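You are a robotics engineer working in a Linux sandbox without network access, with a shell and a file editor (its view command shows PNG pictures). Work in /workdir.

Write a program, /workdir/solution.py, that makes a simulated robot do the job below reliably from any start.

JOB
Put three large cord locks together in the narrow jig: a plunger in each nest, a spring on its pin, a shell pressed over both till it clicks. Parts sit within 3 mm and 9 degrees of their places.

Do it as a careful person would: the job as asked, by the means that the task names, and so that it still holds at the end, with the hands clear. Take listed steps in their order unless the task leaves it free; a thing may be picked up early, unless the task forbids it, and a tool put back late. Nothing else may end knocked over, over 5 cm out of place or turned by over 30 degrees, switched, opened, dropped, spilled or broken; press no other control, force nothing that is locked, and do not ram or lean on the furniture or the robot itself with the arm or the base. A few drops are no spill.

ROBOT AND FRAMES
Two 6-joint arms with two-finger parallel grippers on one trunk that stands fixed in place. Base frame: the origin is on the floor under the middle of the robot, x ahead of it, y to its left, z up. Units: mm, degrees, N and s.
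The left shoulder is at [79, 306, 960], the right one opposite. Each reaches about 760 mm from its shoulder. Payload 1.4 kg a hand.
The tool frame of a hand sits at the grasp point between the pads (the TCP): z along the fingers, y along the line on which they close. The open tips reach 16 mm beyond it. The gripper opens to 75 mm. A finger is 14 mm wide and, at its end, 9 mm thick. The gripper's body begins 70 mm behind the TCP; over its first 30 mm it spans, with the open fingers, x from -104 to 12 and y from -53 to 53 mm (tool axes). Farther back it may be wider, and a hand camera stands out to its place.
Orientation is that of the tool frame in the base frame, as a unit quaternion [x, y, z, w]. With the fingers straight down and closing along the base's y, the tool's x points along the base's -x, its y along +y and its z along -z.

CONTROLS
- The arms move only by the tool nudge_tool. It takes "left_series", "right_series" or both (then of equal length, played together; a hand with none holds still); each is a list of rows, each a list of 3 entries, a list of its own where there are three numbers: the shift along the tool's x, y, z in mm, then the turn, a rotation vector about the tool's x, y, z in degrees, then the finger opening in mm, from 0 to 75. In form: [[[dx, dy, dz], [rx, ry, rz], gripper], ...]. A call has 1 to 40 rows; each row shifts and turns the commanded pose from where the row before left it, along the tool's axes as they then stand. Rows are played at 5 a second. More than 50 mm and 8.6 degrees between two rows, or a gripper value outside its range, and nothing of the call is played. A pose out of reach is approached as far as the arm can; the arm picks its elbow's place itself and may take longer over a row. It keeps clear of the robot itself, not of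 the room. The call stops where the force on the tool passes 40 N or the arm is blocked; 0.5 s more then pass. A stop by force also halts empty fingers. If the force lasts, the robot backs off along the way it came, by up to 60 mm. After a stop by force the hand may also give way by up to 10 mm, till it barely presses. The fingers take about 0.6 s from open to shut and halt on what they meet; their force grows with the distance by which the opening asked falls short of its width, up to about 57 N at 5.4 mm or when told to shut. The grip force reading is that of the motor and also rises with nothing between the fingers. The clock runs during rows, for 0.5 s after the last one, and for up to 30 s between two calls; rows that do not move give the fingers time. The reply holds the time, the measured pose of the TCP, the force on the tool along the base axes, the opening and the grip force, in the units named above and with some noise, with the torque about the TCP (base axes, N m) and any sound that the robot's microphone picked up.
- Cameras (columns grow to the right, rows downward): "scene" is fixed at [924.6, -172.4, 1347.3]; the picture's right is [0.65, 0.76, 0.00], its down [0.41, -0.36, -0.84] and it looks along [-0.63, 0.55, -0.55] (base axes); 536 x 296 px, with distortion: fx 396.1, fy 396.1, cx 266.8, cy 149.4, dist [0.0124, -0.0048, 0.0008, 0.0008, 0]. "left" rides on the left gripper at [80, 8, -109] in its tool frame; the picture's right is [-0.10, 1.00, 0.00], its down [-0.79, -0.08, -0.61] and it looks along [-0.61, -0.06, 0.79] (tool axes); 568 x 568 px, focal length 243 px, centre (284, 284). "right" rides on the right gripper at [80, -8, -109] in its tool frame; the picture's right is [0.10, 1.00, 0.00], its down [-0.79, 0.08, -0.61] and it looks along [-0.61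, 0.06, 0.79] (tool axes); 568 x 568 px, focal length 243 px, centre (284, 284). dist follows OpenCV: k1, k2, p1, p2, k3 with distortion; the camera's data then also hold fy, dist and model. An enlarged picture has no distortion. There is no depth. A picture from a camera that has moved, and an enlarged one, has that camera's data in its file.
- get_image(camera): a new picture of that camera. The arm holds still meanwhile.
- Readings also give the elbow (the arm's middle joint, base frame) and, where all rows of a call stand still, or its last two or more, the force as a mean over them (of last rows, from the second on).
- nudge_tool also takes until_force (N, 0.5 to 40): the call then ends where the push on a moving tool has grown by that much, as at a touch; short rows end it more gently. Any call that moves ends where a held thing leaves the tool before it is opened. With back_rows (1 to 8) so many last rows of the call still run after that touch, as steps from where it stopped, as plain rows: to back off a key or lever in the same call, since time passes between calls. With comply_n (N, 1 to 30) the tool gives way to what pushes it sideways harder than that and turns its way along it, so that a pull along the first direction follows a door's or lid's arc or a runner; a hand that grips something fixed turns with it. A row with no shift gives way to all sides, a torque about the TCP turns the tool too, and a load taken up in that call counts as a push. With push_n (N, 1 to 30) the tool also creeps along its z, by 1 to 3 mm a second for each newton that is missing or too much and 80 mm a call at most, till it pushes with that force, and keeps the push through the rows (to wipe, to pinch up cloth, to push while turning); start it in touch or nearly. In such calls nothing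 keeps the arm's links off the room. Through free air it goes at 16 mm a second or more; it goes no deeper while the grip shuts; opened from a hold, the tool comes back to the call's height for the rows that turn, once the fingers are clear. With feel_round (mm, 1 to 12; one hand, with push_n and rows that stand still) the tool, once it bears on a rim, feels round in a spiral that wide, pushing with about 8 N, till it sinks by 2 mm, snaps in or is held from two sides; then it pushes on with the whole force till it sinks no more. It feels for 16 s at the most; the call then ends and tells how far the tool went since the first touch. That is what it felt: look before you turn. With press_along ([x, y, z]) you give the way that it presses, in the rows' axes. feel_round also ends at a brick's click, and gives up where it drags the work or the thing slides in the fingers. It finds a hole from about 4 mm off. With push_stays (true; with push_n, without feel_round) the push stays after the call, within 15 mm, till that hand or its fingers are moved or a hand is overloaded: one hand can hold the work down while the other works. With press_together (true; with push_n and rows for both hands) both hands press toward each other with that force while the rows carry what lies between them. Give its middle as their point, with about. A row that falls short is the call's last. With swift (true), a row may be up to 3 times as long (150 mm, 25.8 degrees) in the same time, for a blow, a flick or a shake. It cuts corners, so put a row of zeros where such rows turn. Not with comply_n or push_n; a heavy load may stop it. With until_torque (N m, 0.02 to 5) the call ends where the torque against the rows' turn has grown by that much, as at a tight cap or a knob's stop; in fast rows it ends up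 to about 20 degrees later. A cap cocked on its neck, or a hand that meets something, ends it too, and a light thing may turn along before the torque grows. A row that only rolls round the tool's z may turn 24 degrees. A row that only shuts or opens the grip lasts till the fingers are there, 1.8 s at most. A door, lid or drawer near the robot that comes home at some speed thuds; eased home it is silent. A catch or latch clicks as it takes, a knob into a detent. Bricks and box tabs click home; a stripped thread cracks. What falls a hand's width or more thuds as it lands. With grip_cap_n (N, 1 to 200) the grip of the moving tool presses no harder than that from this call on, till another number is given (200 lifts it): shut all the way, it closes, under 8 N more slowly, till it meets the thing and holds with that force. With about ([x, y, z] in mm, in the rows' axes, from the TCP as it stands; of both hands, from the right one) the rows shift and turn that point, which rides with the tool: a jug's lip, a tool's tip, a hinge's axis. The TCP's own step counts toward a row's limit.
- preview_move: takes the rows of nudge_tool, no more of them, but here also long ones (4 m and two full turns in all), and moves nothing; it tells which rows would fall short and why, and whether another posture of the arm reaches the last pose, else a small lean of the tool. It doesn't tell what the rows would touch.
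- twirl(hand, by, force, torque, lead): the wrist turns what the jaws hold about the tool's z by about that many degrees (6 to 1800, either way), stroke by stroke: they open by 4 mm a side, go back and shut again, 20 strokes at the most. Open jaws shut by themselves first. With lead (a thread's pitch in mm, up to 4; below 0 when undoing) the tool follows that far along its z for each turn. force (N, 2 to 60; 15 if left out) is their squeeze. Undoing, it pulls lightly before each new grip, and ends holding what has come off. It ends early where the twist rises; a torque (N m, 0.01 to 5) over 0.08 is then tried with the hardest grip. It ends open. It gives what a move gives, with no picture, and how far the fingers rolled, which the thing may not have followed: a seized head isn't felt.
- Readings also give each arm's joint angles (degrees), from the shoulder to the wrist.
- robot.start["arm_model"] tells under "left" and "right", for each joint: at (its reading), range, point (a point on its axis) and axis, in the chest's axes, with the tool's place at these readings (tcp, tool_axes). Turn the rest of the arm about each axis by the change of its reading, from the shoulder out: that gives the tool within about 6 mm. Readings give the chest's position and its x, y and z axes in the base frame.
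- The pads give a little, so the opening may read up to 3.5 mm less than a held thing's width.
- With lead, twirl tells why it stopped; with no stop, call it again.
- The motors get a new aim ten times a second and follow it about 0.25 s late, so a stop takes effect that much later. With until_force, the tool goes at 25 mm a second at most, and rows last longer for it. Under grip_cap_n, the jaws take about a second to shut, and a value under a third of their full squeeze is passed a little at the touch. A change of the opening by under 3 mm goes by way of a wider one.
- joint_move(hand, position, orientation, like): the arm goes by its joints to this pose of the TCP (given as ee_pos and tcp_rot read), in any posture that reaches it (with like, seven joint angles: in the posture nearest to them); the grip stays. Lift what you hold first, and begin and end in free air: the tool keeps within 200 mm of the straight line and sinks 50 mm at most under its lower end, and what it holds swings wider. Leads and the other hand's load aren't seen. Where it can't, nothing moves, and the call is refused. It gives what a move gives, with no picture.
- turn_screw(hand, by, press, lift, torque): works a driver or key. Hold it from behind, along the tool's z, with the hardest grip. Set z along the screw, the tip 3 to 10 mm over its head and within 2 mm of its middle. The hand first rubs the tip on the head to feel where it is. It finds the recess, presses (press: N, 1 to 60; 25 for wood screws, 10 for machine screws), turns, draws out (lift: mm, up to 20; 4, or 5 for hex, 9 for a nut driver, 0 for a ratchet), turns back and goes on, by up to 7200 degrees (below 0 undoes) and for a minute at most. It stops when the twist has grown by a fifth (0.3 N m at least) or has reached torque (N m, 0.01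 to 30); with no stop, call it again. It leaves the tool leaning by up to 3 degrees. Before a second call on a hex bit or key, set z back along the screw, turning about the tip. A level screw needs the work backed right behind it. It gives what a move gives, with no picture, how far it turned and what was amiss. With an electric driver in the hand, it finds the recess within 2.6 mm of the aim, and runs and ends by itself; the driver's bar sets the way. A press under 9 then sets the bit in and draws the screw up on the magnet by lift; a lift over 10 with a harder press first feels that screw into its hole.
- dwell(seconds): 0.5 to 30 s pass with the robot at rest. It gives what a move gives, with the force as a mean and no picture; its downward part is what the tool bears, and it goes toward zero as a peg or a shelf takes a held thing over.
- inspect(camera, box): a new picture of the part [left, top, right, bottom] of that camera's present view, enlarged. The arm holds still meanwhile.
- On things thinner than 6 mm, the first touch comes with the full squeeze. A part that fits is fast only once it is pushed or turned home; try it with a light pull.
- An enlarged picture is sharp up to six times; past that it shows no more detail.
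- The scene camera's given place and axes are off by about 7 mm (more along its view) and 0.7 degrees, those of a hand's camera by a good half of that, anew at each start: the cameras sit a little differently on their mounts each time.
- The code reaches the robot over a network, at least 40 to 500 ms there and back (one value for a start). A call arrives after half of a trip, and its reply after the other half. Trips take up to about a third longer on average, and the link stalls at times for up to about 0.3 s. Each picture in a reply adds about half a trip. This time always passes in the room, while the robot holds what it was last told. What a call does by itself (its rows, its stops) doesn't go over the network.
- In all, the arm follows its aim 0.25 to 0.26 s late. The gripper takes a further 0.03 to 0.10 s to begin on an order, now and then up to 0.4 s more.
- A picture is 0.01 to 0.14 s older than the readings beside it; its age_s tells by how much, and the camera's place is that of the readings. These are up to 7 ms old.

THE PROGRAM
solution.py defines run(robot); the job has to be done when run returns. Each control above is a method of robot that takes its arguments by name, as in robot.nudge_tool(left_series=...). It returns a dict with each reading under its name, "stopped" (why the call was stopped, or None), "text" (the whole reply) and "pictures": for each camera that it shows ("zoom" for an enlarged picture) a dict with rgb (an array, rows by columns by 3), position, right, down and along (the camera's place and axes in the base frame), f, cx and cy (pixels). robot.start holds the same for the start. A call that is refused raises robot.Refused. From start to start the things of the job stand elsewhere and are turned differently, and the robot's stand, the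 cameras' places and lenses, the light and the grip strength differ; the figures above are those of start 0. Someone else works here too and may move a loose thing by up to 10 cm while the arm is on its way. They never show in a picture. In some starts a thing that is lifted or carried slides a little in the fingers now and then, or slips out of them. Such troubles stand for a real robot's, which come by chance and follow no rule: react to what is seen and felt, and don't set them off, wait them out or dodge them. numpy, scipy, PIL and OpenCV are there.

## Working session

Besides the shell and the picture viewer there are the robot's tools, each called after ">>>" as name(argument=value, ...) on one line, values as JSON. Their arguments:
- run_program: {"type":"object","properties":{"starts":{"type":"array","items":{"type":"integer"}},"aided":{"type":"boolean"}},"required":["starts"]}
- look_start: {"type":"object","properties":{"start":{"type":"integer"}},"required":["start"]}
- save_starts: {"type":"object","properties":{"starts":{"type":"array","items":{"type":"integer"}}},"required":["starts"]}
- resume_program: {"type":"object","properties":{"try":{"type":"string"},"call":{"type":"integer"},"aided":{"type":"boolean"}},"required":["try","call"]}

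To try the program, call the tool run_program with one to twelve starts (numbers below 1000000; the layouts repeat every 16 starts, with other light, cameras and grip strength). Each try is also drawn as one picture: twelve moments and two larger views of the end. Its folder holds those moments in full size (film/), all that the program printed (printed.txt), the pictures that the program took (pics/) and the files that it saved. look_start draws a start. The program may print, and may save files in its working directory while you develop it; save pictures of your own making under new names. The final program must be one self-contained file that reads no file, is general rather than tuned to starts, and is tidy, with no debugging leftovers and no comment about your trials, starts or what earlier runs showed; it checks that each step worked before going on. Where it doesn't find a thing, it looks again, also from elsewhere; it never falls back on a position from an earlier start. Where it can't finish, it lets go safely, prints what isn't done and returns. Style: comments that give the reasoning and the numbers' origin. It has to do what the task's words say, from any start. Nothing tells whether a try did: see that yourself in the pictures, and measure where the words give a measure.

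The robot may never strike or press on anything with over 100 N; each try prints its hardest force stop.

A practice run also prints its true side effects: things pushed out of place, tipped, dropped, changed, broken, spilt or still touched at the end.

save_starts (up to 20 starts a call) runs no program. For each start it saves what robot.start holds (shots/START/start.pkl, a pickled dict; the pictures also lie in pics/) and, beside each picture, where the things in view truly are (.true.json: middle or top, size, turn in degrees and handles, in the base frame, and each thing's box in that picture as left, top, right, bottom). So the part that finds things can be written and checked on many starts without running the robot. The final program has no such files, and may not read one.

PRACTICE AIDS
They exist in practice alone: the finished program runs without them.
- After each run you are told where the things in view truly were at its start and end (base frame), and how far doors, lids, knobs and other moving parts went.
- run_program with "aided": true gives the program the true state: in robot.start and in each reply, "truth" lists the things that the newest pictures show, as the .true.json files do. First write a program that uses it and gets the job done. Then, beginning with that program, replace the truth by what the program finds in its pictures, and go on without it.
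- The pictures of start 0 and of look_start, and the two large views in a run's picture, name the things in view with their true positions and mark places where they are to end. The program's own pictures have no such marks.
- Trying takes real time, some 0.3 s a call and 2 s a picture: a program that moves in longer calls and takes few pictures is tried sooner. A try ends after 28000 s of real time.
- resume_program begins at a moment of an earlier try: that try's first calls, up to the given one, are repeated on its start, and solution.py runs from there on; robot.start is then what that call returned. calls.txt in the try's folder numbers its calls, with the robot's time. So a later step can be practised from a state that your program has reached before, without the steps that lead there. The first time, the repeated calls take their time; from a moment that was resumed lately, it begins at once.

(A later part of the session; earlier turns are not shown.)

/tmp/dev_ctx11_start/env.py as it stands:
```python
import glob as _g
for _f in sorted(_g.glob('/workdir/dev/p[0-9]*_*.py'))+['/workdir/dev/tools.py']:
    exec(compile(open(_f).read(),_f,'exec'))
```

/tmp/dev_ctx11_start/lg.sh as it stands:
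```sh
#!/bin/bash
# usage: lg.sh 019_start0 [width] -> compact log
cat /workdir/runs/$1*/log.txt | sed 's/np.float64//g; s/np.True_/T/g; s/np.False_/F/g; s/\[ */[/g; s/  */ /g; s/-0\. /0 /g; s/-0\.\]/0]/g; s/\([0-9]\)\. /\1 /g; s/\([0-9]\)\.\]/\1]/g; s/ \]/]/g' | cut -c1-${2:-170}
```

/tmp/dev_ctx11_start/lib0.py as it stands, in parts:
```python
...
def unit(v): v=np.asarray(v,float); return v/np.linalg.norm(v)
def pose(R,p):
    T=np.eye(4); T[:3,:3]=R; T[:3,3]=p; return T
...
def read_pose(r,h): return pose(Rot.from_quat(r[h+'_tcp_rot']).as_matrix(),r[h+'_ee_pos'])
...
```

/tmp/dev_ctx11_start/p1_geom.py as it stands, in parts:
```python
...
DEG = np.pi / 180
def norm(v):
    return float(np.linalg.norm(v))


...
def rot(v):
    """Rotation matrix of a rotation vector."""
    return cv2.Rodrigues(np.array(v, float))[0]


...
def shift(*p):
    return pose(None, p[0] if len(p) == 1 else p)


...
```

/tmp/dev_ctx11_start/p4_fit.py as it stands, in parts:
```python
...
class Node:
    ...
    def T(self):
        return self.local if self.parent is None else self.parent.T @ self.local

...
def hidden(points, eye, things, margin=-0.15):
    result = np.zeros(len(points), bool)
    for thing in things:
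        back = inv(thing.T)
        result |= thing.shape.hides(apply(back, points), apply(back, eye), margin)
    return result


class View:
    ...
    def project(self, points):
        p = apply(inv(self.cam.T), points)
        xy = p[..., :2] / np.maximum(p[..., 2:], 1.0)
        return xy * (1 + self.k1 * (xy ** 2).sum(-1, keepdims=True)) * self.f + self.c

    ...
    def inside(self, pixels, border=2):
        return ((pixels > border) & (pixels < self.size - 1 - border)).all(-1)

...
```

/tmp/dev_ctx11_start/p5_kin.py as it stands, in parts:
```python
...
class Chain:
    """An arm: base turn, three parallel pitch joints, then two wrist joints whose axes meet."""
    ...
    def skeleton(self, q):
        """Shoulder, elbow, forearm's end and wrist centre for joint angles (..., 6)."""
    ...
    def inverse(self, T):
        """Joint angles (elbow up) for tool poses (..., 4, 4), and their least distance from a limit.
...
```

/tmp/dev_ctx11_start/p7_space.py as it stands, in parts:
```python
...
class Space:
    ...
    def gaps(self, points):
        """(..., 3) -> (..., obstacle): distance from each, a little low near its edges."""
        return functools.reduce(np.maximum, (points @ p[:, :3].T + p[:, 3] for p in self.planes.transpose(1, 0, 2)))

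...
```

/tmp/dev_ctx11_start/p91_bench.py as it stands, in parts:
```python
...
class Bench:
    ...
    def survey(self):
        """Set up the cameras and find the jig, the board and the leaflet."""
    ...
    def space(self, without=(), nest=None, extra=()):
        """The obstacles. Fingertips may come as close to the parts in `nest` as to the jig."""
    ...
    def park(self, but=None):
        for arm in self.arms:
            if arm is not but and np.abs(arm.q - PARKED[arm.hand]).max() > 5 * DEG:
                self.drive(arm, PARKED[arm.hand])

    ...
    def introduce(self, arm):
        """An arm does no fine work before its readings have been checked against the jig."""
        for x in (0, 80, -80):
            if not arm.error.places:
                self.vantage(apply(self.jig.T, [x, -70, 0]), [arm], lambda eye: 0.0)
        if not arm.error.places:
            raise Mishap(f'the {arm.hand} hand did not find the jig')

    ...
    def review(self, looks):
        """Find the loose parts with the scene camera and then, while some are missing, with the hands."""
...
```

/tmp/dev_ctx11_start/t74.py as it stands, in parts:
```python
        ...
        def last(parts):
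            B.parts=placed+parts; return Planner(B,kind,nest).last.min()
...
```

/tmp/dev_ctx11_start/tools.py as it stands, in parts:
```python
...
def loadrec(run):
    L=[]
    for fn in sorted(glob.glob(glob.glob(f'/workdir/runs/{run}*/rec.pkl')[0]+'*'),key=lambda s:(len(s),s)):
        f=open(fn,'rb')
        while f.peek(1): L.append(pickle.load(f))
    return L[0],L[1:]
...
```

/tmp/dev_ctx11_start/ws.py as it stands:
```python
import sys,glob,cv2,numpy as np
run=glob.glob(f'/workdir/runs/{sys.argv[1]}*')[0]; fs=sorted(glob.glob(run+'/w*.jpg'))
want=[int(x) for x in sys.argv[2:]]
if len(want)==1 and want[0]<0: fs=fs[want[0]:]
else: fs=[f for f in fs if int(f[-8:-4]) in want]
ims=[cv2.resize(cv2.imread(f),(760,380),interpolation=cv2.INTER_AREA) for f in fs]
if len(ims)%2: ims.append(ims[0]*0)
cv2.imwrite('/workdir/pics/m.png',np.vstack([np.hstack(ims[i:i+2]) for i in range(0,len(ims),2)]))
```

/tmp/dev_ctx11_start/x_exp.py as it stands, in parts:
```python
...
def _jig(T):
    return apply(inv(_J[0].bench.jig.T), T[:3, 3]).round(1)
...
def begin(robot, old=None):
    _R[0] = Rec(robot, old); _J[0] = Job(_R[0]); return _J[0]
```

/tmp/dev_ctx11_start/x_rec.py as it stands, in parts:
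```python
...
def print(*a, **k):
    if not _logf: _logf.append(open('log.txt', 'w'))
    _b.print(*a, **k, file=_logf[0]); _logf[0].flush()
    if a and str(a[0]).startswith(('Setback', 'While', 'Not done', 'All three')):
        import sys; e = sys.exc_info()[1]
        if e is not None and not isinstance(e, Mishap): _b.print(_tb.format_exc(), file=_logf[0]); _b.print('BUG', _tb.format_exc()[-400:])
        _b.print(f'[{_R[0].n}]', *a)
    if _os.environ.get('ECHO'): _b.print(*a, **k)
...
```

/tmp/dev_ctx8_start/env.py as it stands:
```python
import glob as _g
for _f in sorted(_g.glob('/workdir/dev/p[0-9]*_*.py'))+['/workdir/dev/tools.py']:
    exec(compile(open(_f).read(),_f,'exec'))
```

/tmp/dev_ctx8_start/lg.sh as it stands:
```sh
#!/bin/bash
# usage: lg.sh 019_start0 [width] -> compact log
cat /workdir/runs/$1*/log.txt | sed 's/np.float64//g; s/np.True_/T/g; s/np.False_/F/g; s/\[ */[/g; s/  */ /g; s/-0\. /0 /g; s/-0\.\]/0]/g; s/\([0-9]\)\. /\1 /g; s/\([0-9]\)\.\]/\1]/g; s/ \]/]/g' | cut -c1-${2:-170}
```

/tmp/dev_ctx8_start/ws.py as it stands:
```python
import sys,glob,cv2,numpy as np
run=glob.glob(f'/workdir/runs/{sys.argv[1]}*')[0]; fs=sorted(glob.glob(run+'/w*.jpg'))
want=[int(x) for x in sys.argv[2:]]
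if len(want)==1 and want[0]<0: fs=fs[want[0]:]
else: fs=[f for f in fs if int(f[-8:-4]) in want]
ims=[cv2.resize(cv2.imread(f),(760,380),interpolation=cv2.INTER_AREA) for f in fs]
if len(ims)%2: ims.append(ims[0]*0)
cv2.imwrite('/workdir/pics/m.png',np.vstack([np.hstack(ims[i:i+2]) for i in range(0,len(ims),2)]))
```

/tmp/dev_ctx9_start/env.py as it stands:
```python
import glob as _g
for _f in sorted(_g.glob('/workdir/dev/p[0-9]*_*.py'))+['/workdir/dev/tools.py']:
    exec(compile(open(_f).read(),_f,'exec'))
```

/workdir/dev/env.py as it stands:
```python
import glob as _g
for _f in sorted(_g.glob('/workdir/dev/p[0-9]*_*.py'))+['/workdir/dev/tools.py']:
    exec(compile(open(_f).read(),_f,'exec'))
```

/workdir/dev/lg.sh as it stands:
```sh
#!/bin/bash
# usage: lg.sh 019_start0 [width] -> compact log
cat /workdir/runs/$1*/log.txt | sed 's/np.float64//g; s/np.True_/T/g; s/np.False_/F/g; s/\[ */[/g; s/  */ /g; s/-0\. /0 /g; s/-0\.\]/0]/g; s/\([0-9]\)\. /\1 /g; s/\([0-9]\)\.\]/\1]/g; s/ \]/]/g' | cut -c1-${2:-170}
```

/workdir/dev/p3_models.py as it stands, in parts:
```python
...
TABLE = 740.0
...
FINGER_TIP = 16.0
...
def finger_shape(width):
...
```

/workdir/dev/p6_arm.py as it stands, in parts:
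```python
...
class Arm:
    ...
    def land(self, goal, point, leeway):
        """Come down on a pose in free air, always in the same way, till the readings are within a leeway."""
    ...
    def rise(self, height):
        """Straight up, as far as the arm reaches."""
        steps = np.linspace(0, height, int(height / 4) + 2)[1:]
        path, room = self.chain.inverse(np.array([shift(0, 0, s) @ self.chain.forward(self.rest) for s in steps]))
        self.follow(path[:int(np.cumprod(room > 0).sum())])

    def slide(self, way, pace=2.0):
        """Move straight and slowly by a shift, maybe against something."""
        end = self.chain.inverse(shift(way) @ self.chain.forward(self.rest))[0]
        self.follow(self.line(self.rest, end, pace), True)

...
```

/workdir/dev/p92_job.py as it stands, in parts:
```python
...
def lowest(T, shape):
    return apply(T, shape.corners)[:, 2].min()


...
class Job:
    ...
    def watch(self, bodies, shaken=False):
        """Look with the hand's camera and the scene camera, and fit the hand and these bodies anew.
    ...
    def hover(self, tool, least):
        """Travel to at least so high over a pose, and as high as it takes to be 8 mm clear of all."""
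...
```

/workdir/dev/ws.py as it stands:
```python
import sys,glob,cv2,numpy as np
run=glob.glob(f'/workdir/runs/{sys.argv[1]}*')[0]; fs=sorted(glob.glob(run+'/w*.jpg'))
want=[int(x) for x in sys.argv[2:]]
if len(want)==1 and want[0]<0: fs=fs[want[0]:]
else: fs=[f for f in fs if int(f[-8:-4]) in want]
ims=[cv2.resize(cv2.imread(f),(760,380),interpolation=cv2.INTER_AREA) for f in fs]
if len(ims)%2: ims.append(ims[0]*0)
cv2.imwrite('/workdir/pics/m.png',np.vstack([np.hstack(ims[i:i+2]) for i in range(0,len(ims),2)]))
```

```bash
cd /workdir/dev; python ws.py 029_start44 1025 1028 1102 1105; ls ../runs/029_start44/film; ls ../runs/029_start44/pics | sed -n '1,3p'; ls ../runs/029_start44/pics | wc -l;  ./lg.sh 029_start44 200 | grep -v "^ fix\|^ obs" | tail -62
```

```text
00_0s.png
01_78s.png
02_221s.png
03_409s.png
04_715s.png
05_968s.png
06_1259s.png
07_1537s.png
08_1697s.png
09_1882s.png
10_2024s.png
11_2165s.png
000_left.json
000_left.png
000_right.json
1678
 slide 1306 [0 0 -3.5] [-1.1 0.2 1.9] None
 bear 1307 10 [0.4 0.2 7.4] snap
 bear 1308 0 [-6.6 4 1.1] None
 grip 1309 49.4 49.3 
 seek shell 0.86 [0.3 0.2 -4.3 0.1 0.1 0.6] cpu 1.0
 examine 1312 2 [('shell', True, True, '[0.3 0.1 -0.2]'), ('plunger', True, False, '[-0.3 -0.3 -0.3]'), ('spring', True, False, '[0.1 -0.2 -0.1]')]
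FETCH shell 1 t=1968 call 1312
 grasp left cost 24.2 (seat 4.0) [-87.5 -51.4 6.5] axis [1 0 0] tilt 21 rough False stroke None cpu 10
 confirm 1318 shell [-86.7 -51.4 6.1] up [0 1 0] doubt 0.0 nest None home False moved [0 -0.9 -0.4]
 grasp left cost 24.3 (seat 4.0) [-86.7 -51.4 6.1] axis [1 0 0] tilt 24 rough False stroke None cpu 0
 at 14.5 miss [-0.9 -0.4 -2.1 1 -0.2 0.2] side -0.4 F2 n1 
 at 0.0 miss [-1.8 -1 -0.2 1 0.3 0.4] side -0.5 F3 n1 
 grip 1325 0 40.5 
 target t=2002 final False [70 -259 6.5] up [0 1 0] tilt 24 cpu 1
 at 5.0 miss [0.4 -3.7 1 0.3 0.8 0.3] side -2.7 F2 n1 
 slide 1336 [0 0 -5.5] [1.8 -0.9 4.8] None
 grip 1337 49.5 49.2 
 confirm 1342 shell [71.3 -261.2 6.4] up [0 1 0] doubt 0.0 nest None home False moved [-1.1 -0.2 0.4]
FETCH shell 1 t=2024 call 1342
 grasp left cost 10.1 (seat 4.0) [71.3 -261.2 6.4] axis [1 0 0] tilt 36 rough False stroke None cpu 0
 confirm 1348 shell [71.1 -261.3 6.7] up [0 1 0] doubt 0.0 nest None home False moved [-0.1 0.2 0.3]
 grasp left cost 10.0 (seat 4.0) [71.1 -261.3 6.7] axis [1 0 0] tilt 36 rough False stroke None cpu 0
 at 14.5 miss [1 -0.5 -2.7 -0.1 0 0.5] side -0.9 F2 n1 
 at 14.5 miss [-0.8 0.8 0.4 -0.1 -0.1 0.3] side -0.2 F2 n2 
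 at 0.0 miss [2.4 1.4 -4.7 -0.5 0.5 0.4] side -0.4 F7 n1 
 BLOCKED
 at 14.5 miss [-1.4 -0.4 -0.9 -0.8 0.5 0.5] side -1.7 F3 n1 
 at 14.5 miss [-0.8 0.8 -0.6 -0.6 0.5 0.4] side -0.7 F3 n1 
 at 0.0 miss [1.9 2.2 -5.6 -1.1 1.4 0.6] side -1.0 F9 n1 
 BLOCKED
 at 14.5 miss [-1 0.3 -0.3 -0.9 0.8 0.4] side -0.8 F2 n1 
 at 0.0 miss [2.1 0.7 -5 -0.9 1 0.5] side -1.0 F6 n1 
 BLOCKED
 at 14.5 miss [-3.4 -0.7 0.6 -0.2 -0.6 0.3] side -2.5 F2 n1 
 at 14.5 miss [-0.5 1 -0.8 0 -0.6 0.1] side -0.5 F1 n1 
 at 0.0 miss [2.7 0.6 -4.7 0.3 0.3 0.7] side -0.4 F8 n1 
 BLOCKED
Setback: the fingers did not get round the shell
FETCH shell 1 t=2086 call 1387
 grasp left cost 14.1 (seat 4.0) [71.2 -261.3 6.4] axis [1 0 0] tilt 36 rough False stroke None cpu 9
 confirm 1393 shell [71.1 -261.3 6.7] up [0 1 0] doubt 0.0 nest None home False moved [0 0.2 0.3]
 grasp left cost 14.0 (seat 4.0) [71.1 -261.3 6.7] axis [1 0 0] tilt 36 rough False stroke None cpu 0
 at 14.5 miss [0.4 0.7 -0.7 0 -0.3 -0.2] side 0.1 F2 n2 
 at 0.0 miss [2.6 1 -4.3 -0.1 0.6 0.2] side -0.1 F7 n1 
 BLOCKED
 at 14.5 miss [-2.1 0.6 0 0 -0.2 0] side -1.4 F2 n1 
 at 14.5 miss [-1.8 0 -1 -0.3 -0.3 -0.1] side -1.9 F2 n1 
 at 14.5 miss [-1.2 -1.9 0.6 0.2 -0.2 0] side -1.2 F1 n1 
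 at 0.0 miss [1.5 0.9 -5.1 -0.5 0.5 0.1] side -1.5 F8 n1 
 BLOCKED
 at 14.5 miss [-0.6 0.5 -0.3 -0.1 -0.3 -0.3] side -0.5 F3 n1 
 at 0.0 miss [2.2 0.4 -4.4 -0.3 0.4 0] side -0.7 F7 n1 
 BLOCKED
 at 14.5 miss [-1.1 -1.2 0.3 0 -0.3 0] side -1.0 F2 n1 
 at 14.5 miss [-0.8 -0.5 -1 0 -0.3 0] side -1.4 F1 n1 
 at 14.5 miss [-0.5 0 -0.2 0.1 -0.3 -0.1] side -0.5 F3 n1 
 at 0.0 miss [2.2 0.3 -4.5 -0.3 0.2 -0.1] side -0.8 F9 n1 
 BLOCKED
Setback: the fingers did not get round the shell
LIMIT
Not done: the shell of nest 2.
END 1438 2164.5
```

View /workdir/pics/m.png

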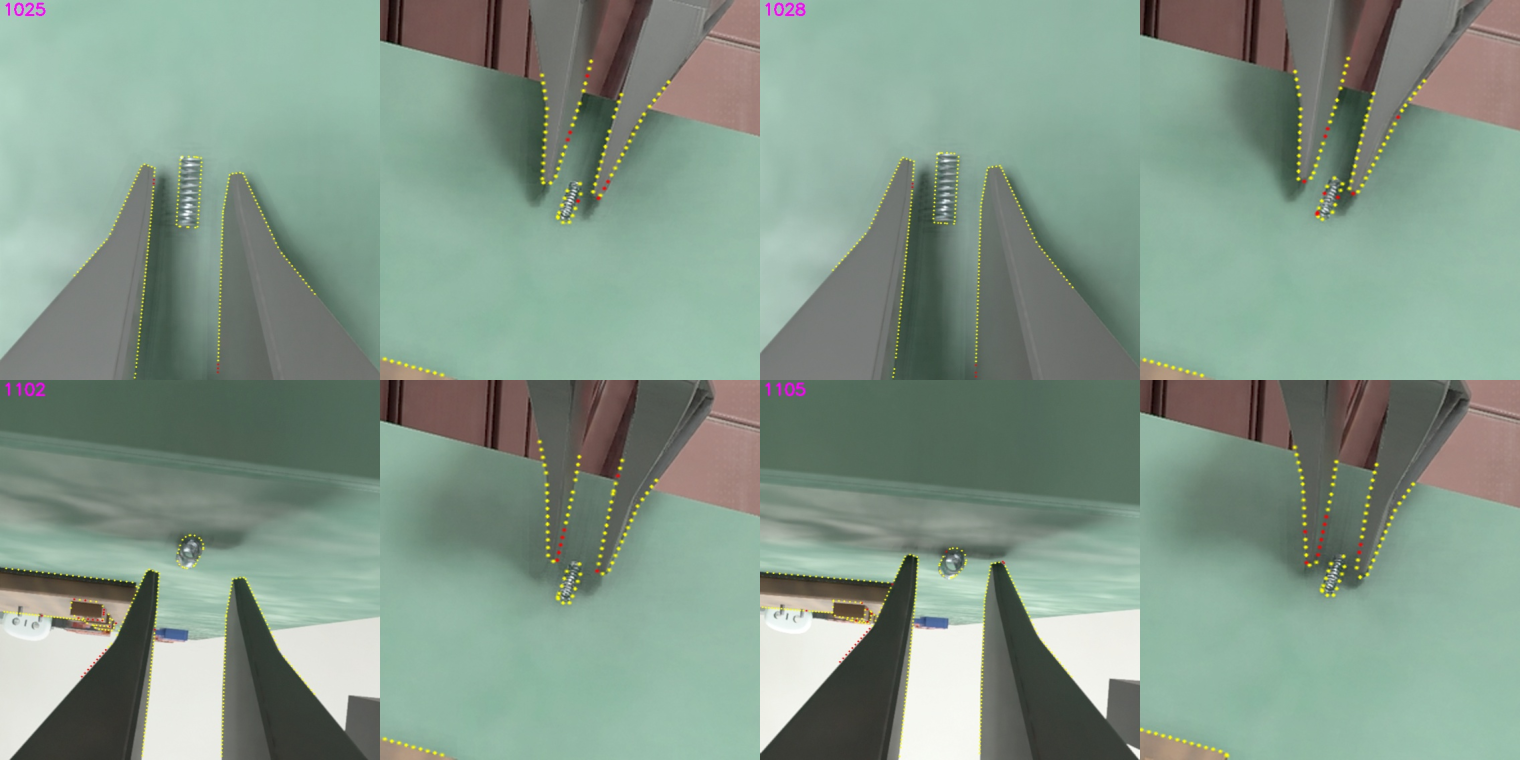

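```bash
cd /workdir/dev; cat x_rec.py | head -70; cat v6.py | head -30
```

```text
# ---- development only: record and replay -----------------------------------
import pickle as _pk, os as _os, time as _time, traceback as _tb
class Rec:
    """Records all calls, or replays those of the log `old`."""
    def __init__(s, robot, old=None):
        s.r = robot; s.n = 0; s.t = 0; s.live = robot is not None
        s.Refused = robot.Refused if s.live else type('Refused', (Exception,), {})
        s.k = 0; s.old = old
        if s.live: s.start = robot.start; s.f = open('rec.pkl', 'wb'); _pk.dump(dict(s.start), s.f)
        else: s.f = open(old, 'rb'); s.start = _pk.load(s.f)
    def __getattr__(s, name):
        def call(**k):
            if s.live:
                r = dict(getattr(s.r, name)(**k)); _pk.dump((name, k, r), s.f); s.f.flush()
                if s.f.tell() > 30e6: s.k += 1; s.f = open(f'rec.pkl.{s.k}', 'wb')
            else:
                if not s.f.peek(1) and _os.path.exists(f'{s.old}.{s.k + 1}'): s.k += 1; s.f = open(f'{s.old}.{s.k}', 'rb')
                try: nm, ko, r = _pk.load(s.f)
                except EOFError: raise SystemExit('end of log')
                if nm != name or k.get('camera') != ko.get('camera') or set(k) != set(ko): raise SystemExit(f'replay diverged at {s.n + 1}: {name} {list(k)} {k.get("camera")} vs {nm} {list(ko)} {ko.get("camera")}')
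                k = ko
            s.n += 1; s.t = r.get('time', s.t); s.last = (name, k, r)
            return r
        return call
def showgap(A, B):
    d = gap(A, B); return f'{d[:3].round(1)} {(d[3:] / DEG).round(1)}'
def draw(view, bodies, up=1, gamma=0.7, step=5, crop=None):
    im = (255 * (view.rgb / 255.) ** gamma).astype(np.uint8); im = cv2.resize(im, None, fx=up, fy=up, interpolation=cv2.INTER_CUBIC)
    for b in bodies:
        p = b.shape.probe(view, b, bodies, 4, step)
        if not p.n: continue
        s = p.pull(np.zeros(p.n), 1.0)[1]
        for (u, v), k in zip(getattr(p, 'marks', p.uv), np.resize(s, len(getattr(p, 'marks', p.uv)))):
            cv2.circle(im, (int(round(((u + .5) * up - .5) * 8)), int(round(((v + .5) * up - .5) * 8))), 6, (255, 255, 0) if k > .5 else (255, 0, 0), -1, cv2.LINE_AA, 3)
    if crop is not None: im = im[crop[1] * up:crop[3] * up, crop[0] * up:crop[2] * up]
    return im
np.set_printoptions(precision=2, suppress=True, linewidth=220)
import builtins as _b
_logf = []; _R = [None]
def print(*a, **k):
    if not _logf: _logf.append(open('log.txt', 'w'))
    _b.print(*a, **k, file=_logf[0]); _logf[0].flush()
    if a and str(a[0]).startswith(('Setback', 'While', 'Not done', 'All three')):
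        import sys; e = sys.exc_info()[1]
        if e is not None and not isinstance(e, Mishap): _b.print(_tb.format_exc(), file=_logf[0]); _b.print('BUG', _tb.format_exc()[-400:])
        _b.print(f'[{_R[0].n}]', *a)
    if _os.environ.get('ECHO'): _b.print(*a, **k)
def shot(n, views, bodies):
    ims = [draw(v, bodies, step=6) for v in views]; h = max(i.shape[0] for i in ims)
    ims = [cv2.resize(i[:, 120:416] if i.shape[0] < 400 else i, (h, h), interpolation=cv2.INTER_CUBIC) for i in ims]
    im = np.hstack(ims); cv2.putText(im, str(n), (4, 22), 0, .8, (255, 0, 255), 2)
    cv2.imwrite(f'w{n:04d}.jpg', im[..., ::-1])
from env import *
out=[]
for run in sys.argv[1:]:
    st,L=loadrec(run); ch={h:Chain(st,h) for h in('left','right')}; mount={h:inv(read_pose(st,h))@View(st['pictures'][h]).read for h in ch}; lastq={}
    for n,(nm,k,r) in enumerate(L,1):
        if nm=='nudge_tool':
            h=list(k)[0].split('_')[0]; rows=k[h+'_series']; T=read_pose(r,h); q=ch[h].inverse(T)[0]
            if h in lastq and n<len(L) and L[n][1].get('camera')==h:
                p=list(L[n][2]['pictures'].values())[0]; q2=ch[h].inverse(View(p).read@inv(mount[h]))[0]
                d=T[:3,3]-ch[h].forward(lastq[h])[:3,3]
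                if -30<d[2]<-6 and len(rows)<14 and norm(d[:2])<4: out.append(np.r_[(q-lastq[h])[1:4]/DEG,(q2-q)[1:4]/DEG,L[n][2].get('time',np.nan)-r['time']])
            lastq[h]=q
    del L
out=np.array(out); np.set_printoptions(precision=3,suppress=True); print(len(out)); print(out.mean(0)); print(out.std(0)); print(out[:12])
```

```bash
cd /workdir/dev; cat > v7.py <<'E'
from env import *
st,L=loadrec('029_start44'); ch={h:Chain(st,h) for h in('left','right')}
print({h:np.array(st['arm_model'][h]['range']).tolist() for h in ch})
for lo,hi in ((1020,1050),(1100,1112),(1352,1385)):
  for n in range(lo,hi):
    nm,k,r=L[n-1]
    if nm=='nudge_tool':
        h=list(k)[0].split('_')[0]; T=read_pose(r,h); q=ch[h].inverse(T)[0]
        print(n,h,len(k[h+'_series']),T[:3,3].round(1),np.array(r[h+'_ft_force']),np.array(r[h+'_ft_torque']),(q/DEG).round(1), r['text'][:0])
  print(ch[h].skeleton(q).round(), T[:3,:3].round(2))
print(L[1025][2]['text'])
print(L[1361][2]['text'])
E
OMP_NUM_THREADS=1 timeout 500 python v7.py
```

```text
{'left': [[-148.0, 173.0], [-88.0, 118.0], [0.0, 0.0], [2.0, 175.0], [-88.0, 88.0], [2.0, 178.0], [-118.0, 118.0]], 'right': [[-148.0, 173.0], [-88.0, 118.0], [0.0, 0.0], [2.0, 175.0], [-88.0, 88.0], [2.0, 178.0], [-118.0, 118.0]]}
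1023 right 8 [ 399.7 -126.   758.9] [-4.4  0.   2.6] [ 0.   -0.06  0.03] [  7.3  42.3 118.2  14.2  55.6  97.7] 
1026 right 5 [ 400.4 -125.3  757.1] [-5.3 -6.5 13.1] [-0.43 -0.18 -0.19] [  6.8  44.3 115.8  17.2  53.9  97.7] 
1029 right 4 [ 401.  -125.8  761.4] [ 4.7 -0.1 -3.3] [ 0.07 -0.01 -0.01] [  7.   43.2 115.7  18.2  54.6  97.6] 
1030 right 8 [ 402.  -129.1  757.2] [-3.5  0.3  5.2] [-0.16  0.01 -0.05] [  6.9  42.8 117.4  14.8  56.1  96.3] 
1031 right 8 [ 401.1 -125.8  757.6] [-4.3 -0.9  4.1] [ 0.01 -0.05  0.03] [  7.4  42.9 117.   15.3  56.1  96.2] 
1034 right 5 [ 401.8 -126.1  756.9] [-4.5 -5.4 13.2] [-0.4  -0.22 -0.16] [  6.9  44.4 115.   18.   54.5  96.1] 
1037 right 4 [ 402.  -126.6  760.2] [ 2.  -0.4 -4.5] [ 0.07 -0.02  0.03] [  7.2  43.1 115.5  18.2  55.7  96.2] 
1038 right 8 [ 401.2 -125.7  758.8] [-2.  -1.1  2.8] [ 0.1  -0.03  0.04] [  7.3  42.7 117.1  15.2  55.8  96.1] 
1041 right 5 [ 401.1 -126.2  756.7] [-4.5 -3.4 11.3] [-0.39 -0.13 -0.08] [  6.8  44.3 115.7  16.9  54.2  96.1] 
1044 right 4 [ 402.1 -127.7  759.9] [ 2.1 -0.7 -3.7] [ 0.08 -0.07  0.04] [  7.   43.2 115.3  18.4  55.7  96.1] 
1045 right 8 [ 400.9 -126.4  759.2] [-3.5 -0.7  1.5] [ 0.07 -0.04  0.03] [  7.2  42.5 117.5  14.7  55.7  96.2] 
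1048 right 5 [ 401.9 -126.9  756.8] [-4.8 -3.9 12.2] [-0.36 -0.17 -0.16] [  6.6  44.5 115.2  17.5  54.1  96. ] 
[[  80. -298.  960.]
 [ 263. -277. 1148.]
 [ 404. -260.  939.]
 [ 407. -260.  865.]] [[-0.02  1.   -0.03]
 [ 0.81  0.03  0.59]
 [ 0.59 -0.01 -0.81]]
1100 right 7 [ 400.7 -129.6  758. ] [-4.1 -0.2  2.3] [-0.05 -0.04 -0.09] [ 11.6  37.  119.8  10.1  40.6 -75.2] 
1103 right 5 [ 402.7 -130.4  751.6] [-4.1  0.   4.7] [-0.11 -0.05 -0.02] [ 11.3  39.  117.9  11.5  40.1 -75.2] 
1106 right 4 [ 404.5 -130.3  762.6] [ 3.6  0.4 -4. ] [ 0.03 -0.09  0.03] [ 11.3  37.3 117.4  13.7  40.3 -75.3] 
1107 right 7 [ 400.5 -131.3  757.8] [-4.  -0.3  2.2] [ 0.01 -0.02 -0.01] [ 11.2  36.8 120.7   8.9  40.2 -75.2] 
1110 right 5 [ 402.5 -130.8  751. ] [-4.6 -1.   7.9] [-0.04 -0.03  0.  ] [ 11.   39.1 118.2  10.9  39.7 -75.2] 
[[  79. -296.  960.]
 [ 243. -264. 1165.]
 [ 390. -236.  962.]
 [ 405. -233.  889.]] [[ 0.02 -1.   -0.02]
 [-0.63 -0.03  0.78]
 [-0.78 -0.   -0.63]]
1352 left 7 [351.5   8.7 780.8] [-1.9  5.4  1.7] [-0.03  0.02 -0.02] [ 63.3  54.8  85.7  49.  125.6 -68. ] 
1353 left 7 [352.3   8.1 778.2] [-1.7  5.2  1.7] [-0.07  0.01  0.  ] [ 63.3  55.2  85.7  48.4 125.6 -68. ] 
1356 left 7 [353.8   8.2 769.2] [-2.4  2.1  7.2] [-0.07  0.3   0.14] [ 63.2  58.6  82.   51.3 126.  -68.1] 
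1359 left 5 [353.7   8.2 782. ] [ 2.2 -5.3 -2.9] [ 0.   -0.04 -0.05] [ 63.2  57.1  81.8  53.5 126.2 -68.1] 
1360 left 7 [350.1   7.9 778.9] [-2.2  6.1  2.8] [ 0.   -0.05 -0.01] [ 63.7  54.7  86.7  47.6 126.1 -68. ] 
1363 left 8 [351.5   7.7 778.9] [-1.5  6.5  3.3] [ 0.   -0.09 -0.02] [ 63.6  55.1  86.   48.1 126.2 -68. ] 
1366 left 7 [353.2   7.3 769.2] [-2.7  1.9  9.4] [-0.12  0.35  0.22] [ 63.5  58.7  82.2  51.  126.7 -68. ] 
1369 left 5 [352.3   9.6 778.6] [ 0.5 -2.3 -2.4] [ 0.02 -0.1  -0.02] [ 63.4  57.1  82.7  52.4 126.4 -68. ] 
1370 left 8 [351.3   7.7 778.7] [-2.1  6.1  1.7] [ 0.   -0.1   0.02] [ 63.6  55.   86.4  47.6 126.4 -68.1] 
1373 left 7 [352.5   8.3 769.4] [-2.   3.6  6. ] [-0.06  0.22  0.15] [ 63.5  58.5  82.5  51.1 126.5 -68. ] 
1376 left 5 [352.6   7.8 781. ] [ 2.2 -5.6 -3.4] [-0.01 -0.04  0.  ] [ 63.5  56.9  82.6  52.5 126.5 -68. ] 
1377 left 8 [349.4   7.9 776.5] [1.2 1.1 1.7] [ 0.   -0.04 -0.04] [ 63.4  54.8  86.3  47.9 124.8 -68. ] 
1380 left 8 [352.2   7.7 779.2] [-1.9  6.1  1.3] [-0.01  0.   -0.03] [ 63.1  54.9  85.5  48.7 124.8 -68. ] 
1383 left 7 [353.7   8.8 769.2] [-3.6  4.4  8.3] [-0.35  0.06 -0.14] [ 63.   59.1  80.9  52.9 125.5 -68. ] 
[[  69.  282.  960.]
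 [ 172.   80. 1096.]
 [ 264. -101.  947.]
 [ 257.  -87.  874.]] [[ 0.56  0.7   0.44]
 [ 0.56 -0.71  0.43]
 [ 0.61  0.   -0.79]]
time: 1544.4
left_ee_pos: [214.1, 483.1, 1061.7]
left_tcp_rot: [-0.417, 0.897, 0.063, 0.133]
left_ft_force: [0.2, -0.8, 0.0]
left_ft_torque: [0.04, 0.03, 0.02]
left_width: 48.3
left_grip_force: 0.1
left_joint angles: [-49.9, -10.1, 0.0, 94.3, 78.9, 90.1, 0.0]
left_elbow: [43.6, 280.4, 1219.7]
right_ee_pos: [400.4, -125.3, 757.1]
right_tcp_rot: [0.672, 0.672, 0.208, -0.231]
right_ft_force: [-5.3, -6.5, 13.1]
right_ft_torque: [-0.43, -0.18, -0.19]
right_width: 16.7
right_grip_force: 0.0
right_joint angles: [6.8, 44.2, 0.0, 115.9, 17.2, 53.8, 97.6]
right_elbow: [262.1, -275.3, 1149.6]
right joints allow a turn about the tool's z of: [20.0, -220.0]
chest position: [-0.3, -0.2, 959.9]
chest axes: [[1.0, 0.0, 0.0002], [0.0, 1.0, 0.0001], [-0.0002, -0.0001, 1.0]]
5.96 times; it has an f, cx and cy of its own
```

```bash
cd /workdir/dev; cat mk.sh e20.py; ls e*.py; cat env.py; cat /tmp/d37.txt /tmp/d44.txt; cat snap.py; cat t36.py
```

```text
#!/bin/bash
# usage: mk.sh eN.py  -> experiment build ; mk.sh -> final build
cd /workdir/dev
if [ -n "$1" ]; then cat p[0-9]*_*.py x_rec.py x_exp.py "$@" > ../solution.py; else cat p[0-9]*_*.py > ../solution.py; fi
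python -m py_compile ../solution.py
class _Enough(BaseException): pass
def limited(job, seconds, setbacks):
    real = Job.advance
    def adv(s):
        if _R[0].t > seconds or sum(s.setbacks.values()) > setbacks: print('LIMIT'); _b.print('LIMIT'); raise _Enough()
        return real(s)
    Job.advance = adv
    try: job.work()
    except _Enough: pass
    job.finish()
    import resource
    print('END', _R[0].n, _R[0].t); _b.print('calls', _R[0].n, 'time', _R[0].t, 'setbacks', dict(job.setbacks), 'MB', resource.getrusage(0).ru_maxrss // 1024, 'cpu', round(_time.process_time()))
def run(robot, old=None):
    limited(begin(robot, old), 2300, 12)
e1.py
e10.py
e11.py
e12.py
e13.py
e2.py
e20.py
e21.py
e22.py
e23.py
e24.py
e25.py
e3.py
e4.py
e4b.py
e4base.py
e5.py
e6.py
e7.py
e8.py
e9.py
ed.py
env.py
import glob as _g
for _f in sorted(_g.glob('/workdir/dev/p[0-9]*_*.py'))+['/workdir/dev/tools.py']:
    exec(compile(open(_f).read(),_f,'exec'))
[264] Setback: no way was found to take a plunger
[280] Setback: no way was found to take a plunger
[295] Setback: no way was found to take a plunger
[310] Setback: no way was found to take a plunger
[325] Setback: no way was found to take a plunger
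[445] Setback: the shell has turned in the fingers
[474] Setback: no way was found to take a plunger
[490] Setback: no way was found to take a plunger
[505] Setback: no way was found to take a plunger
[520] Setback: no way was found to take a plunger
[535] Setback: no way was found to take a plunger
[550] Setback: no way was found to take a plunger
[565] Setback: no way was found to take a plunger
LIMIT
[567] Not done: the plunger of nest 3.
[567] Not done: the spring of nest 3.
[567] Not done: the shell of nest 3.
calls 567 time 1220.4 setbacks {2: 12, 1: 1} MB 269 cpu 596
029_start37 done 567
[173] Setback: the plunger did not go in
[661] Setback: the plunger did not go in
[971] Setback: the spring is not on its pin
[1051] Setback: the fingers did not get round the spring
[1092] Setback: the fingers did not get round the spring
[1213] Setback: the shell is not where it should be
[1217] Setback: the shell is not where it should be
[1221] Setback: the shell is not where it should be
[1225] Setback: the shell is not where it should be
[1229] Setback: the shell is not where it should be
[1233] Setback: the shell is not where it should be
[1386] Setback: the fingers did not get round the shell
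[1434] Setback: the fingers did not get round the shell
LIMIT
[1438] Not done: the shell of nest 2.
calls 1438 time 2164.5 setbacks {0: 1, 2: 1, 1: 11} MB 269 cpu 545
029_start44 done 1438
from env import *
import time
_recs={}
def calls(run):
    if run not in _recs:
        _recs.clear(); _recs[run]=loadrec(run)
    return _recs[run]
class Fake:
    """Gives the recorded replies from call n on, whatever is asked."""
    def __init__(s,run,n): s.start,s.L=calls(run); s.n=n
    def __getattr__(s,name):
        def call(**k):
            nm,ko,r=s.L[s.n]; s.n+=1
            assert ko.get('camera')==k.get('camera'),(s.n,name,k,nm,ko.get('camera'))
            return r
        return call
def _vs(s,d):
    s.__dict__.update(d); s.fields,s.redrawn={},{}
    if 'tone' not in dir(View):
        tone=np.sqrt(s.rgb.astype(np.float32)*255+800); s.tone,s.grey=cv2.GaussianBlur(tone,(0,0),0.7),cv2.GaussianBlur(tone.mean(2),(0,0),0.45)
def snap(f,robot=True):
    run=f.split('/')[-2]; n=int(f.split('/')[-1][:4]); R=Fake(run,n) if robot else None
    class U(pickle.Unpickler):
        def find_class(s,m,name): return globals()[name] if m=='sol' else super().find_class(m,name)
        def persistent_load(s,p): return R if p=='ROBOT' else eval(p,globals())
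    View.__setstate__=_vs
    try: job,a,k=U(open(f,'rb')).load()
    finally: del View.__setstate__
    for arm in job.bench.arms:
        if not hasattr(arm,'idle'): arm.idle=np.zeros(6,bool)
    return job,a,k
def snaps(what,runs='*'): return sorted(f for r in runs.split() for f in glob.glob(f'/workdir/data/{r}*/*_{what}.pkl'))
def tag(f): return f.split('/')[-2].replace('_start','_')+':'+f.split('/')[-1][:4].lstrip('0')
from env import *
import time
BN=pickle.load(open('bench.pkl','rb')); TR=pickle.load(open('truth.pkl','rb'))
WORLDS=pickle.load(open('worlds.pkl','rb'))
class Fake:
    def __init__(s,st): s.start=st
def world(k):
    st,Jt=WORLDS[k]; b=BN[k]; job=Job(Fake(st)); B=job.bench; J=b['jig']; C=J@inv(Jt)
    B.scene.node.reset(b['cam'],None); B.jig=Node(J,JIG); B.board=Node(b['board'],BOARD); B.leaflet=Node(b['leaflet'],LEAFLET)
    f=[Node(J,block(*SIDEBOARD)),Node(J@NEXT_LEAFLET,LEAFLET),B.leaflet]; B.blockers+=f; B.furniture+=f
    for a in B.arms: a.sync(a.chain.forward(PARKED[a.hand]))
    for t in TR[k]:
        kind=[x for x in KINDS if x.name in t['name']][0]; Rz=rot(Z*t['yaw']*DEG); c=np.array(t['centre'])
        rest=np.eye(3) if t['tilt']<20 else rot(Y*np.pi/2) if kind is PLUNGER and c[2]>754 else rot(X*np.pi/2)
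        if t['tilt']>20 and kind is SPRING: Rz=rot(Z*(t['yaw']+90)*DEG)
        c[2]=(749 if t['foot_top_z'][0]>745 else 740)+kind.height(rest); B.parts.append(Part(kind,C@pose(Rz@rest,c),spread(1,1)))
    return job
def tilt(T): return np.arccos(-T[2,2])/DEG
def play(job):
    B=job.bench; t0=time.time(); order=best_order(B); print(''.join(k.name[1]+str(n) for k,n in order),f'[{time.time()-t0:.0f}s]',end=' ')
    for kind,nest in order:
        for _ in range(5):
            t0=time.time(); P=Planner(B,kind,nest); parts=B.loose(kind); bl=P.blocker() if P.last.min()>3*REGRASP else None
            if bl: parts=[bl]; P=Planner(B,bl.kind,nest,parts); print('BLOCKER',bl.kind.name,end=' ')
            g=P.grasp(parts,job.grudge)
            if g and g.stroke is not None:
                p=g.part; Ti=inv(B.jig.T); tool=p.T@g.grip; print('SHOVE',g.arm.hand,f'c{g.cost:.0f} tilt {tilt(tool):.0f}','tip',(Ti[:3,:3]@(apply(tool,16*Z)-p.T[:3,3])).round(1),'stroke',(Ti[:3,:3]@g.stroke).round(),f'[{time.time()-t0:.0f}s]',end=' | '); p.reset(shift(g.stroke*0.4)@p.T,spread(1,1)); continue
            if g is None:
                print('NO PLAN',kind.name,nest,'last',P.last.min().round(1),end=' | '); p=B.loose(kind)[0]; p.reset(B.seat(kind,nest),None); p.nest=nest; break
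            p,arm=g.part,g.arm; tool=p.T@g.grip; hold=inv(g.grip)
            if g.rough:
                across=hold[:3,:3]@g.axis; hold=pose(swing(across,Y*np.sign(across[1]))@hold[:3,:3],hold[:3,3]*[1,0,1])
            p.parent=arm.tool; p.reset(hold,None); arm.width=g.width
            try: T,final=P.target(arm,p,0 if p.kind is kind else np.inf)
            except Mishap as e: print('NO TARGET',end=' | '); T,final=B.seat(kind,nest),True
            print(f'{kind.name[:2]}{nest}{"" if final else "*"}{"R" if g.rough else ""}:{arm.hand[0]}{"xyz"[np.abs(g.axis).argmax()]} {tilt(tool):.0f}/{tilt(T@inv(hold)):.0f} c{g.cost:.0f}'+(f' [{time.time()-t0:.0f}s]' if time.time()-t0>5 else ''),end=' | ')
            p.parent=None; p.reset(T,spread(1,1))
            if final: p.nest=nest; break
        else: print('LOOP',end=' | ')
    print(flush=True)
if __name__=='__main__':
  for k in map(int,sys.argv[1:]):
    print(k,end=': '); play(world(k))
```

```bash
cd /workdir/dev; cat > e30.py <<'E'
def run(robot, old=None):
    job = begin(robot, old); B = job.bench; B.survey(); B.review(0)
    A = abs(robot.start['pictures']['scene']['position'][0] - 924.6) < 1
    arm = job.arm = B.arms[0]; B.introduce(arm); arm.opening = 16
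    spots = B.spots(15, 50); room = B.space().gaps(spots)[:, 1:].min(1); r = np.linalg.norm((spots - arm.chain.points[0])[:, :2], axis=1)
    seen = B.scene.whole.inside(B.scene.whole.project(spots), 20) & ~hidden(spots, B.scene.node.T[:3, 3], [B.jig, B.board, *B.furniture])
    out = unit((spots - arm.chain.points[0]) * [1, 1, 0]); back = np.min([B.space().gaps(spots - d * out)[:, 1:].min(1) for d in (40, 80, 120)], 0)
    spot = spots[(np.minimum(np.minimum(room, back), 70) - 100 * ~seen - 0.2 * np.abs(r - 470)).argmax()] - Z
    out = unit((spot - arm.chain.points[0]) * [1, 1, 0]); print('spot', spot, _jig(shift(spot)))
    for tilt, lean in ([(0, 0), (16, 0), (24, 0), (30, 0), (36, 0), (42, 0)] if A else [(20, 0), (27, 0), (33, 0), (39, 0), (5, 20), (5, 35), (22, 20)]):
        try:
            R = np.c_[out, -np.cross(Z, out), -Z]; R = R @ rot(Y * tilt * DEG) @ rot(X * lean * DEG)
            if R[2, 0] < -0.01: R = np.c_[out, -np.cross(Z, out), -Z] @ rot(-Y * tilt * DEG) @ rot(X * lean * DEG)
            T = pose(R, spot - R @ (FINGER_TIP * Z)); T = shift(0, 0, TABLE - lowest(T, finger_shape(16))) @ T
            job.hover(T, 30); job.watch([])
            arm.land(shift(0, 0, 8 + max(tilt - 24, 0) * 0.55 + lean * 0.2) @ T, 16 * Z, 3); job.watch([])
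            for k in range(14):
                arm.slide(-2 * Z); rep = _R[0].last[2]
                job.watch([]); t = arm.tool.T
                print(f'T {tilt} {lean} x_z {np.arcsin(t[2, 0]) / DEG:.1f} y_z {np.arcsin(t[2, 1]) / DEG:.1f} tcp {t[2, 3] - TABLE:.2f} tip {lowest(t, finger_shape(16)) - TABLE:.2f} read {arm.read[2, 3]:.2f} F', arm.force, 'M', (t[:3, :3].T @ rep['left_ft_torque']).round(2))
                if arm.load > 9: break
            arm.rise(40)
        except Mishap as e:
            print('Setback:', e); arm.rise(40)
    B.park()
E
./mk.sh e30.py
```

```text
(no output)
```

>>> run_program(starts=[0,1])

```text
start 0: the program crashed; ended at 65 s after 33 calls; force stops 0; side effects: none; picture: runs/030_start0/film.png
truly, at the start (base frame, mm): large lock plunger middle [222.0, 362.0, 752.0], turned -124.0 degrees; large lock plunger middle [480.0, 336.0, 761.0], turned -63.0 degrees; large lock plunger middle [681.0, 369.0, 752.0], turned 119.0 degrees; large lock shell middle [612.0, 408.0, 754.0], turned -77.0 degrees; large lock shell middle [380.0, 417.0, 754.0], turned 70.0 degrees; large lock shell middle [412.0, 207.0, 754.0], turned 105.0 degrees; lock parts board middle [462.0, 328.0, 756.0], turned 0.0 degrees; leaflet middle [455.0, 608.0, 873.0], turned -2.0 degrees; buckle socket half middle [113.0, 328.0, 746.0], turned 2.0 degrees; buckle prong half middle [115.0, 234.0, 746.0], turned -8.0 degrees
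truly, at the end (base frame, mm): large lock plunger middle [222.0, 362.0, 752.0], turned -124.0 degrees; large lock spring middle [513.0, 182.0, 748.0], turned -180.0 degrees; large lock plunger middle [480.0, 336.0, 761.0], turned -63.0 degrees; large lock spring middle [453.0, 229.0, 748.0], turned 167.0 degrees; large lock plunger middle [681.0, 369.0, 752.0], turned 119.0 degrees; large lock spring middle [431.0, 408.0, 748.0], turned 160.0 degrees; large lock shell middle [612.0, 408.0, 754.0], turned -77.0 degrees; large lock shell middle [380.0, 417.0, 754.0], turned 70.0 degrees; large lock shell middle [412.0, 207.0, 754.0], turned 105.0 degrees; leaflet middle [455.0, 608.0, 873.0], turned -2.0 degrees; lock parts board middle [462.0, 328.0, 756.0], turned 0.0 degrees
[28] Setback: the left arm does not reach there
[29] Setback: the left arm does not reach there
[30] Setback: the left arm does not reach there
[31] Setback: the left arm does not reach there
[32] Setback: the left arm does not reach there
[33] Setback: the left arm does not reach there
Traceback (most recent call last):
  File "solution.py", line 2805, in run
    job.hover(T, 30); job.watch([])
    ~~~~~~~~~^^^^^^^
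  File "solution.py", line 2340, in hover
    bench.travel(arm, arm.joints(goal))
                      ~~~~~~~~~~^^^^^^
  File "solution.py", line 1070, in joints
    raise Mishap(f'the {self.hand} arm does not reach there')
<run_path>.Mishap: the left arm does not reach there

During handling of the above exception, another exception occurred:

Traceback (most recent call last):
  File "solution.py", line 2814, in run
    print('Setback:', e); arm.rise(40)
                          ~~~~~~~~^^^^
  File "solution.py", line 1175, in rise
    self.follow(path[:int(np.cumprod(room > 0).sum())])
    ~~~~~~~~~~~^^^^^^^^^^^^^^^^^^^^^^^^^^^^^^^^^^^^^^^^
  File "solution.py", line 2720, in w
    t0 = _time.process_time(); r = f(*a, **k)
                                   ~^^^^^^^^^
  File "solution.py", line 1085, in follow
    self.idle = SIDEWAYS & (np.abs(np.array(path) - first).max(0) < 0.02 * DEG)
                            ~~~~~~~~~~~~~~~~~~~~~~~~~~~~~~~~~~^^^
ValueError: zero-size array to reduction operation maximum which has no identity

start 1: the program crashed; ended at 54 s after 31 calls; force stops 0; side effects: none; picture: runs/030_start1/film.png
truly, at the start (base frame, mm): large lock plunger middle [492.0, -93.0, 752.0], turned -177.0 degrees; large lock plunger middle [439.0, -82.0, 752.0], turned -28.0 degrees; large lock plunger middle [609.0, 57.0, 752.0], turned 172.0 degrees; large lock spring middle [418.0, 117.0, 757.0], turned 120.0 degrees; large lock shell middle [391.0, -56.0, 754.0], turned 95.0 degrees; large lock shell middle [516.0, 138.0, 754.0], turned 145.0 degrees; large lock shell middle [489.0, 38.0, 763.0], turned 27.0 degrees; buckle prong half middle [176.0, 226.0, 746.0], turned -53.0 degrees; buckle socket half middle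 [241.0, 294.0, 746.0], turned -43.0 degrees; lock parts board middle [488.0, 47.0, 756.0], turned -45.0 degrees; buckle socket half middle [176.0, 359.0, 746.0], turned -37.0 degrees
truly, at the end (base frame, mm): large lock plunger middle [492.0, -93.0, 752.0], turned -177.0 degrees; large lock spring middle [465.0, 88.0, 757.0], turned -67.0 degrees; large lock plunger middle [439.0, -82.0, 752.0], turned -28.0 degrees; large lock spring middle [681.0, 99.0, 748.0], turned -80.0 degrees; large lock plunger middle [609.0, 57.0, 752.0], turned 172.0 degrees; large lock shell middle [391.0, -56.0, 754.0], turned 95.0 degrees; large lock shell middle [516.0, 138.0, 754.0], turned 145.0 degrees; large lock shell middle [489.0, 38.0, 763.0], turned 27.0 degrees; lock parts board middle [488.0, 47.0, 756.0], turned -45.0 degrees; leaflet middle [743.0, 285.0, 873.0], turned -60.0 degrees; buckle socket half middle [241.0, 294.0, 746.0], turned -43.0 degrees; buckle prong half middle [176.0, 226.0, 746.0], turned -53.0 degrees
[29] Setback: the left arm does not reach there
[30] Setback: the left arm does not reach there
[31] Setback: the left arm does not reach there
Traceback (most recent call last):
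  File "solution.py", line 2805, in run
    job.hover(T, 30); job.watch([])
    ~~~~~~~~~^^^^^^^
  File "solution.py", line 2340, in hover
    bench.travel(arm, arm.joints(goal))
                      ~~~~~~~~~~^^^^^^
  File "solution.py", line 1070, in joints
    raise Mishap(f'the {self.hand} arm does not reach there')
<run_path>.Mishap: the left arm does not reach there

During handling of the above exception, another exception occurred:

Traceback (most recent call last):
  File "solution.py", line 2814, in run
    print('Setback:', e); arm.rise(40)
                          ~~~~~~~~^^^^
  File "solution.py", line 1175, in rise
    self.follow(path[:int(np.cumprod(room > 0).sum())])
    ~~~~~~~~~~~^^^^^^^^^^^^^^^^^^^^^^^^^^^^^^^^^^^^^^^^
  File "solution.py", line 2720, in w
    t0 = _time.process_time(); r = f(*a, **k)
                                   ~^^^^^^^^^
  File "solution.py", line 1085, in follow
    self.idle = SIDEWAYS & (np.abs(np.array(path) - first).max(0) < 0.02 * DEG)
                            ~~~~~~~~~~~~~~~~~~~~~~~~~~~~~~~~~~^^^
ValueError: zero-size array to reduction operation maximum which has no identity
```

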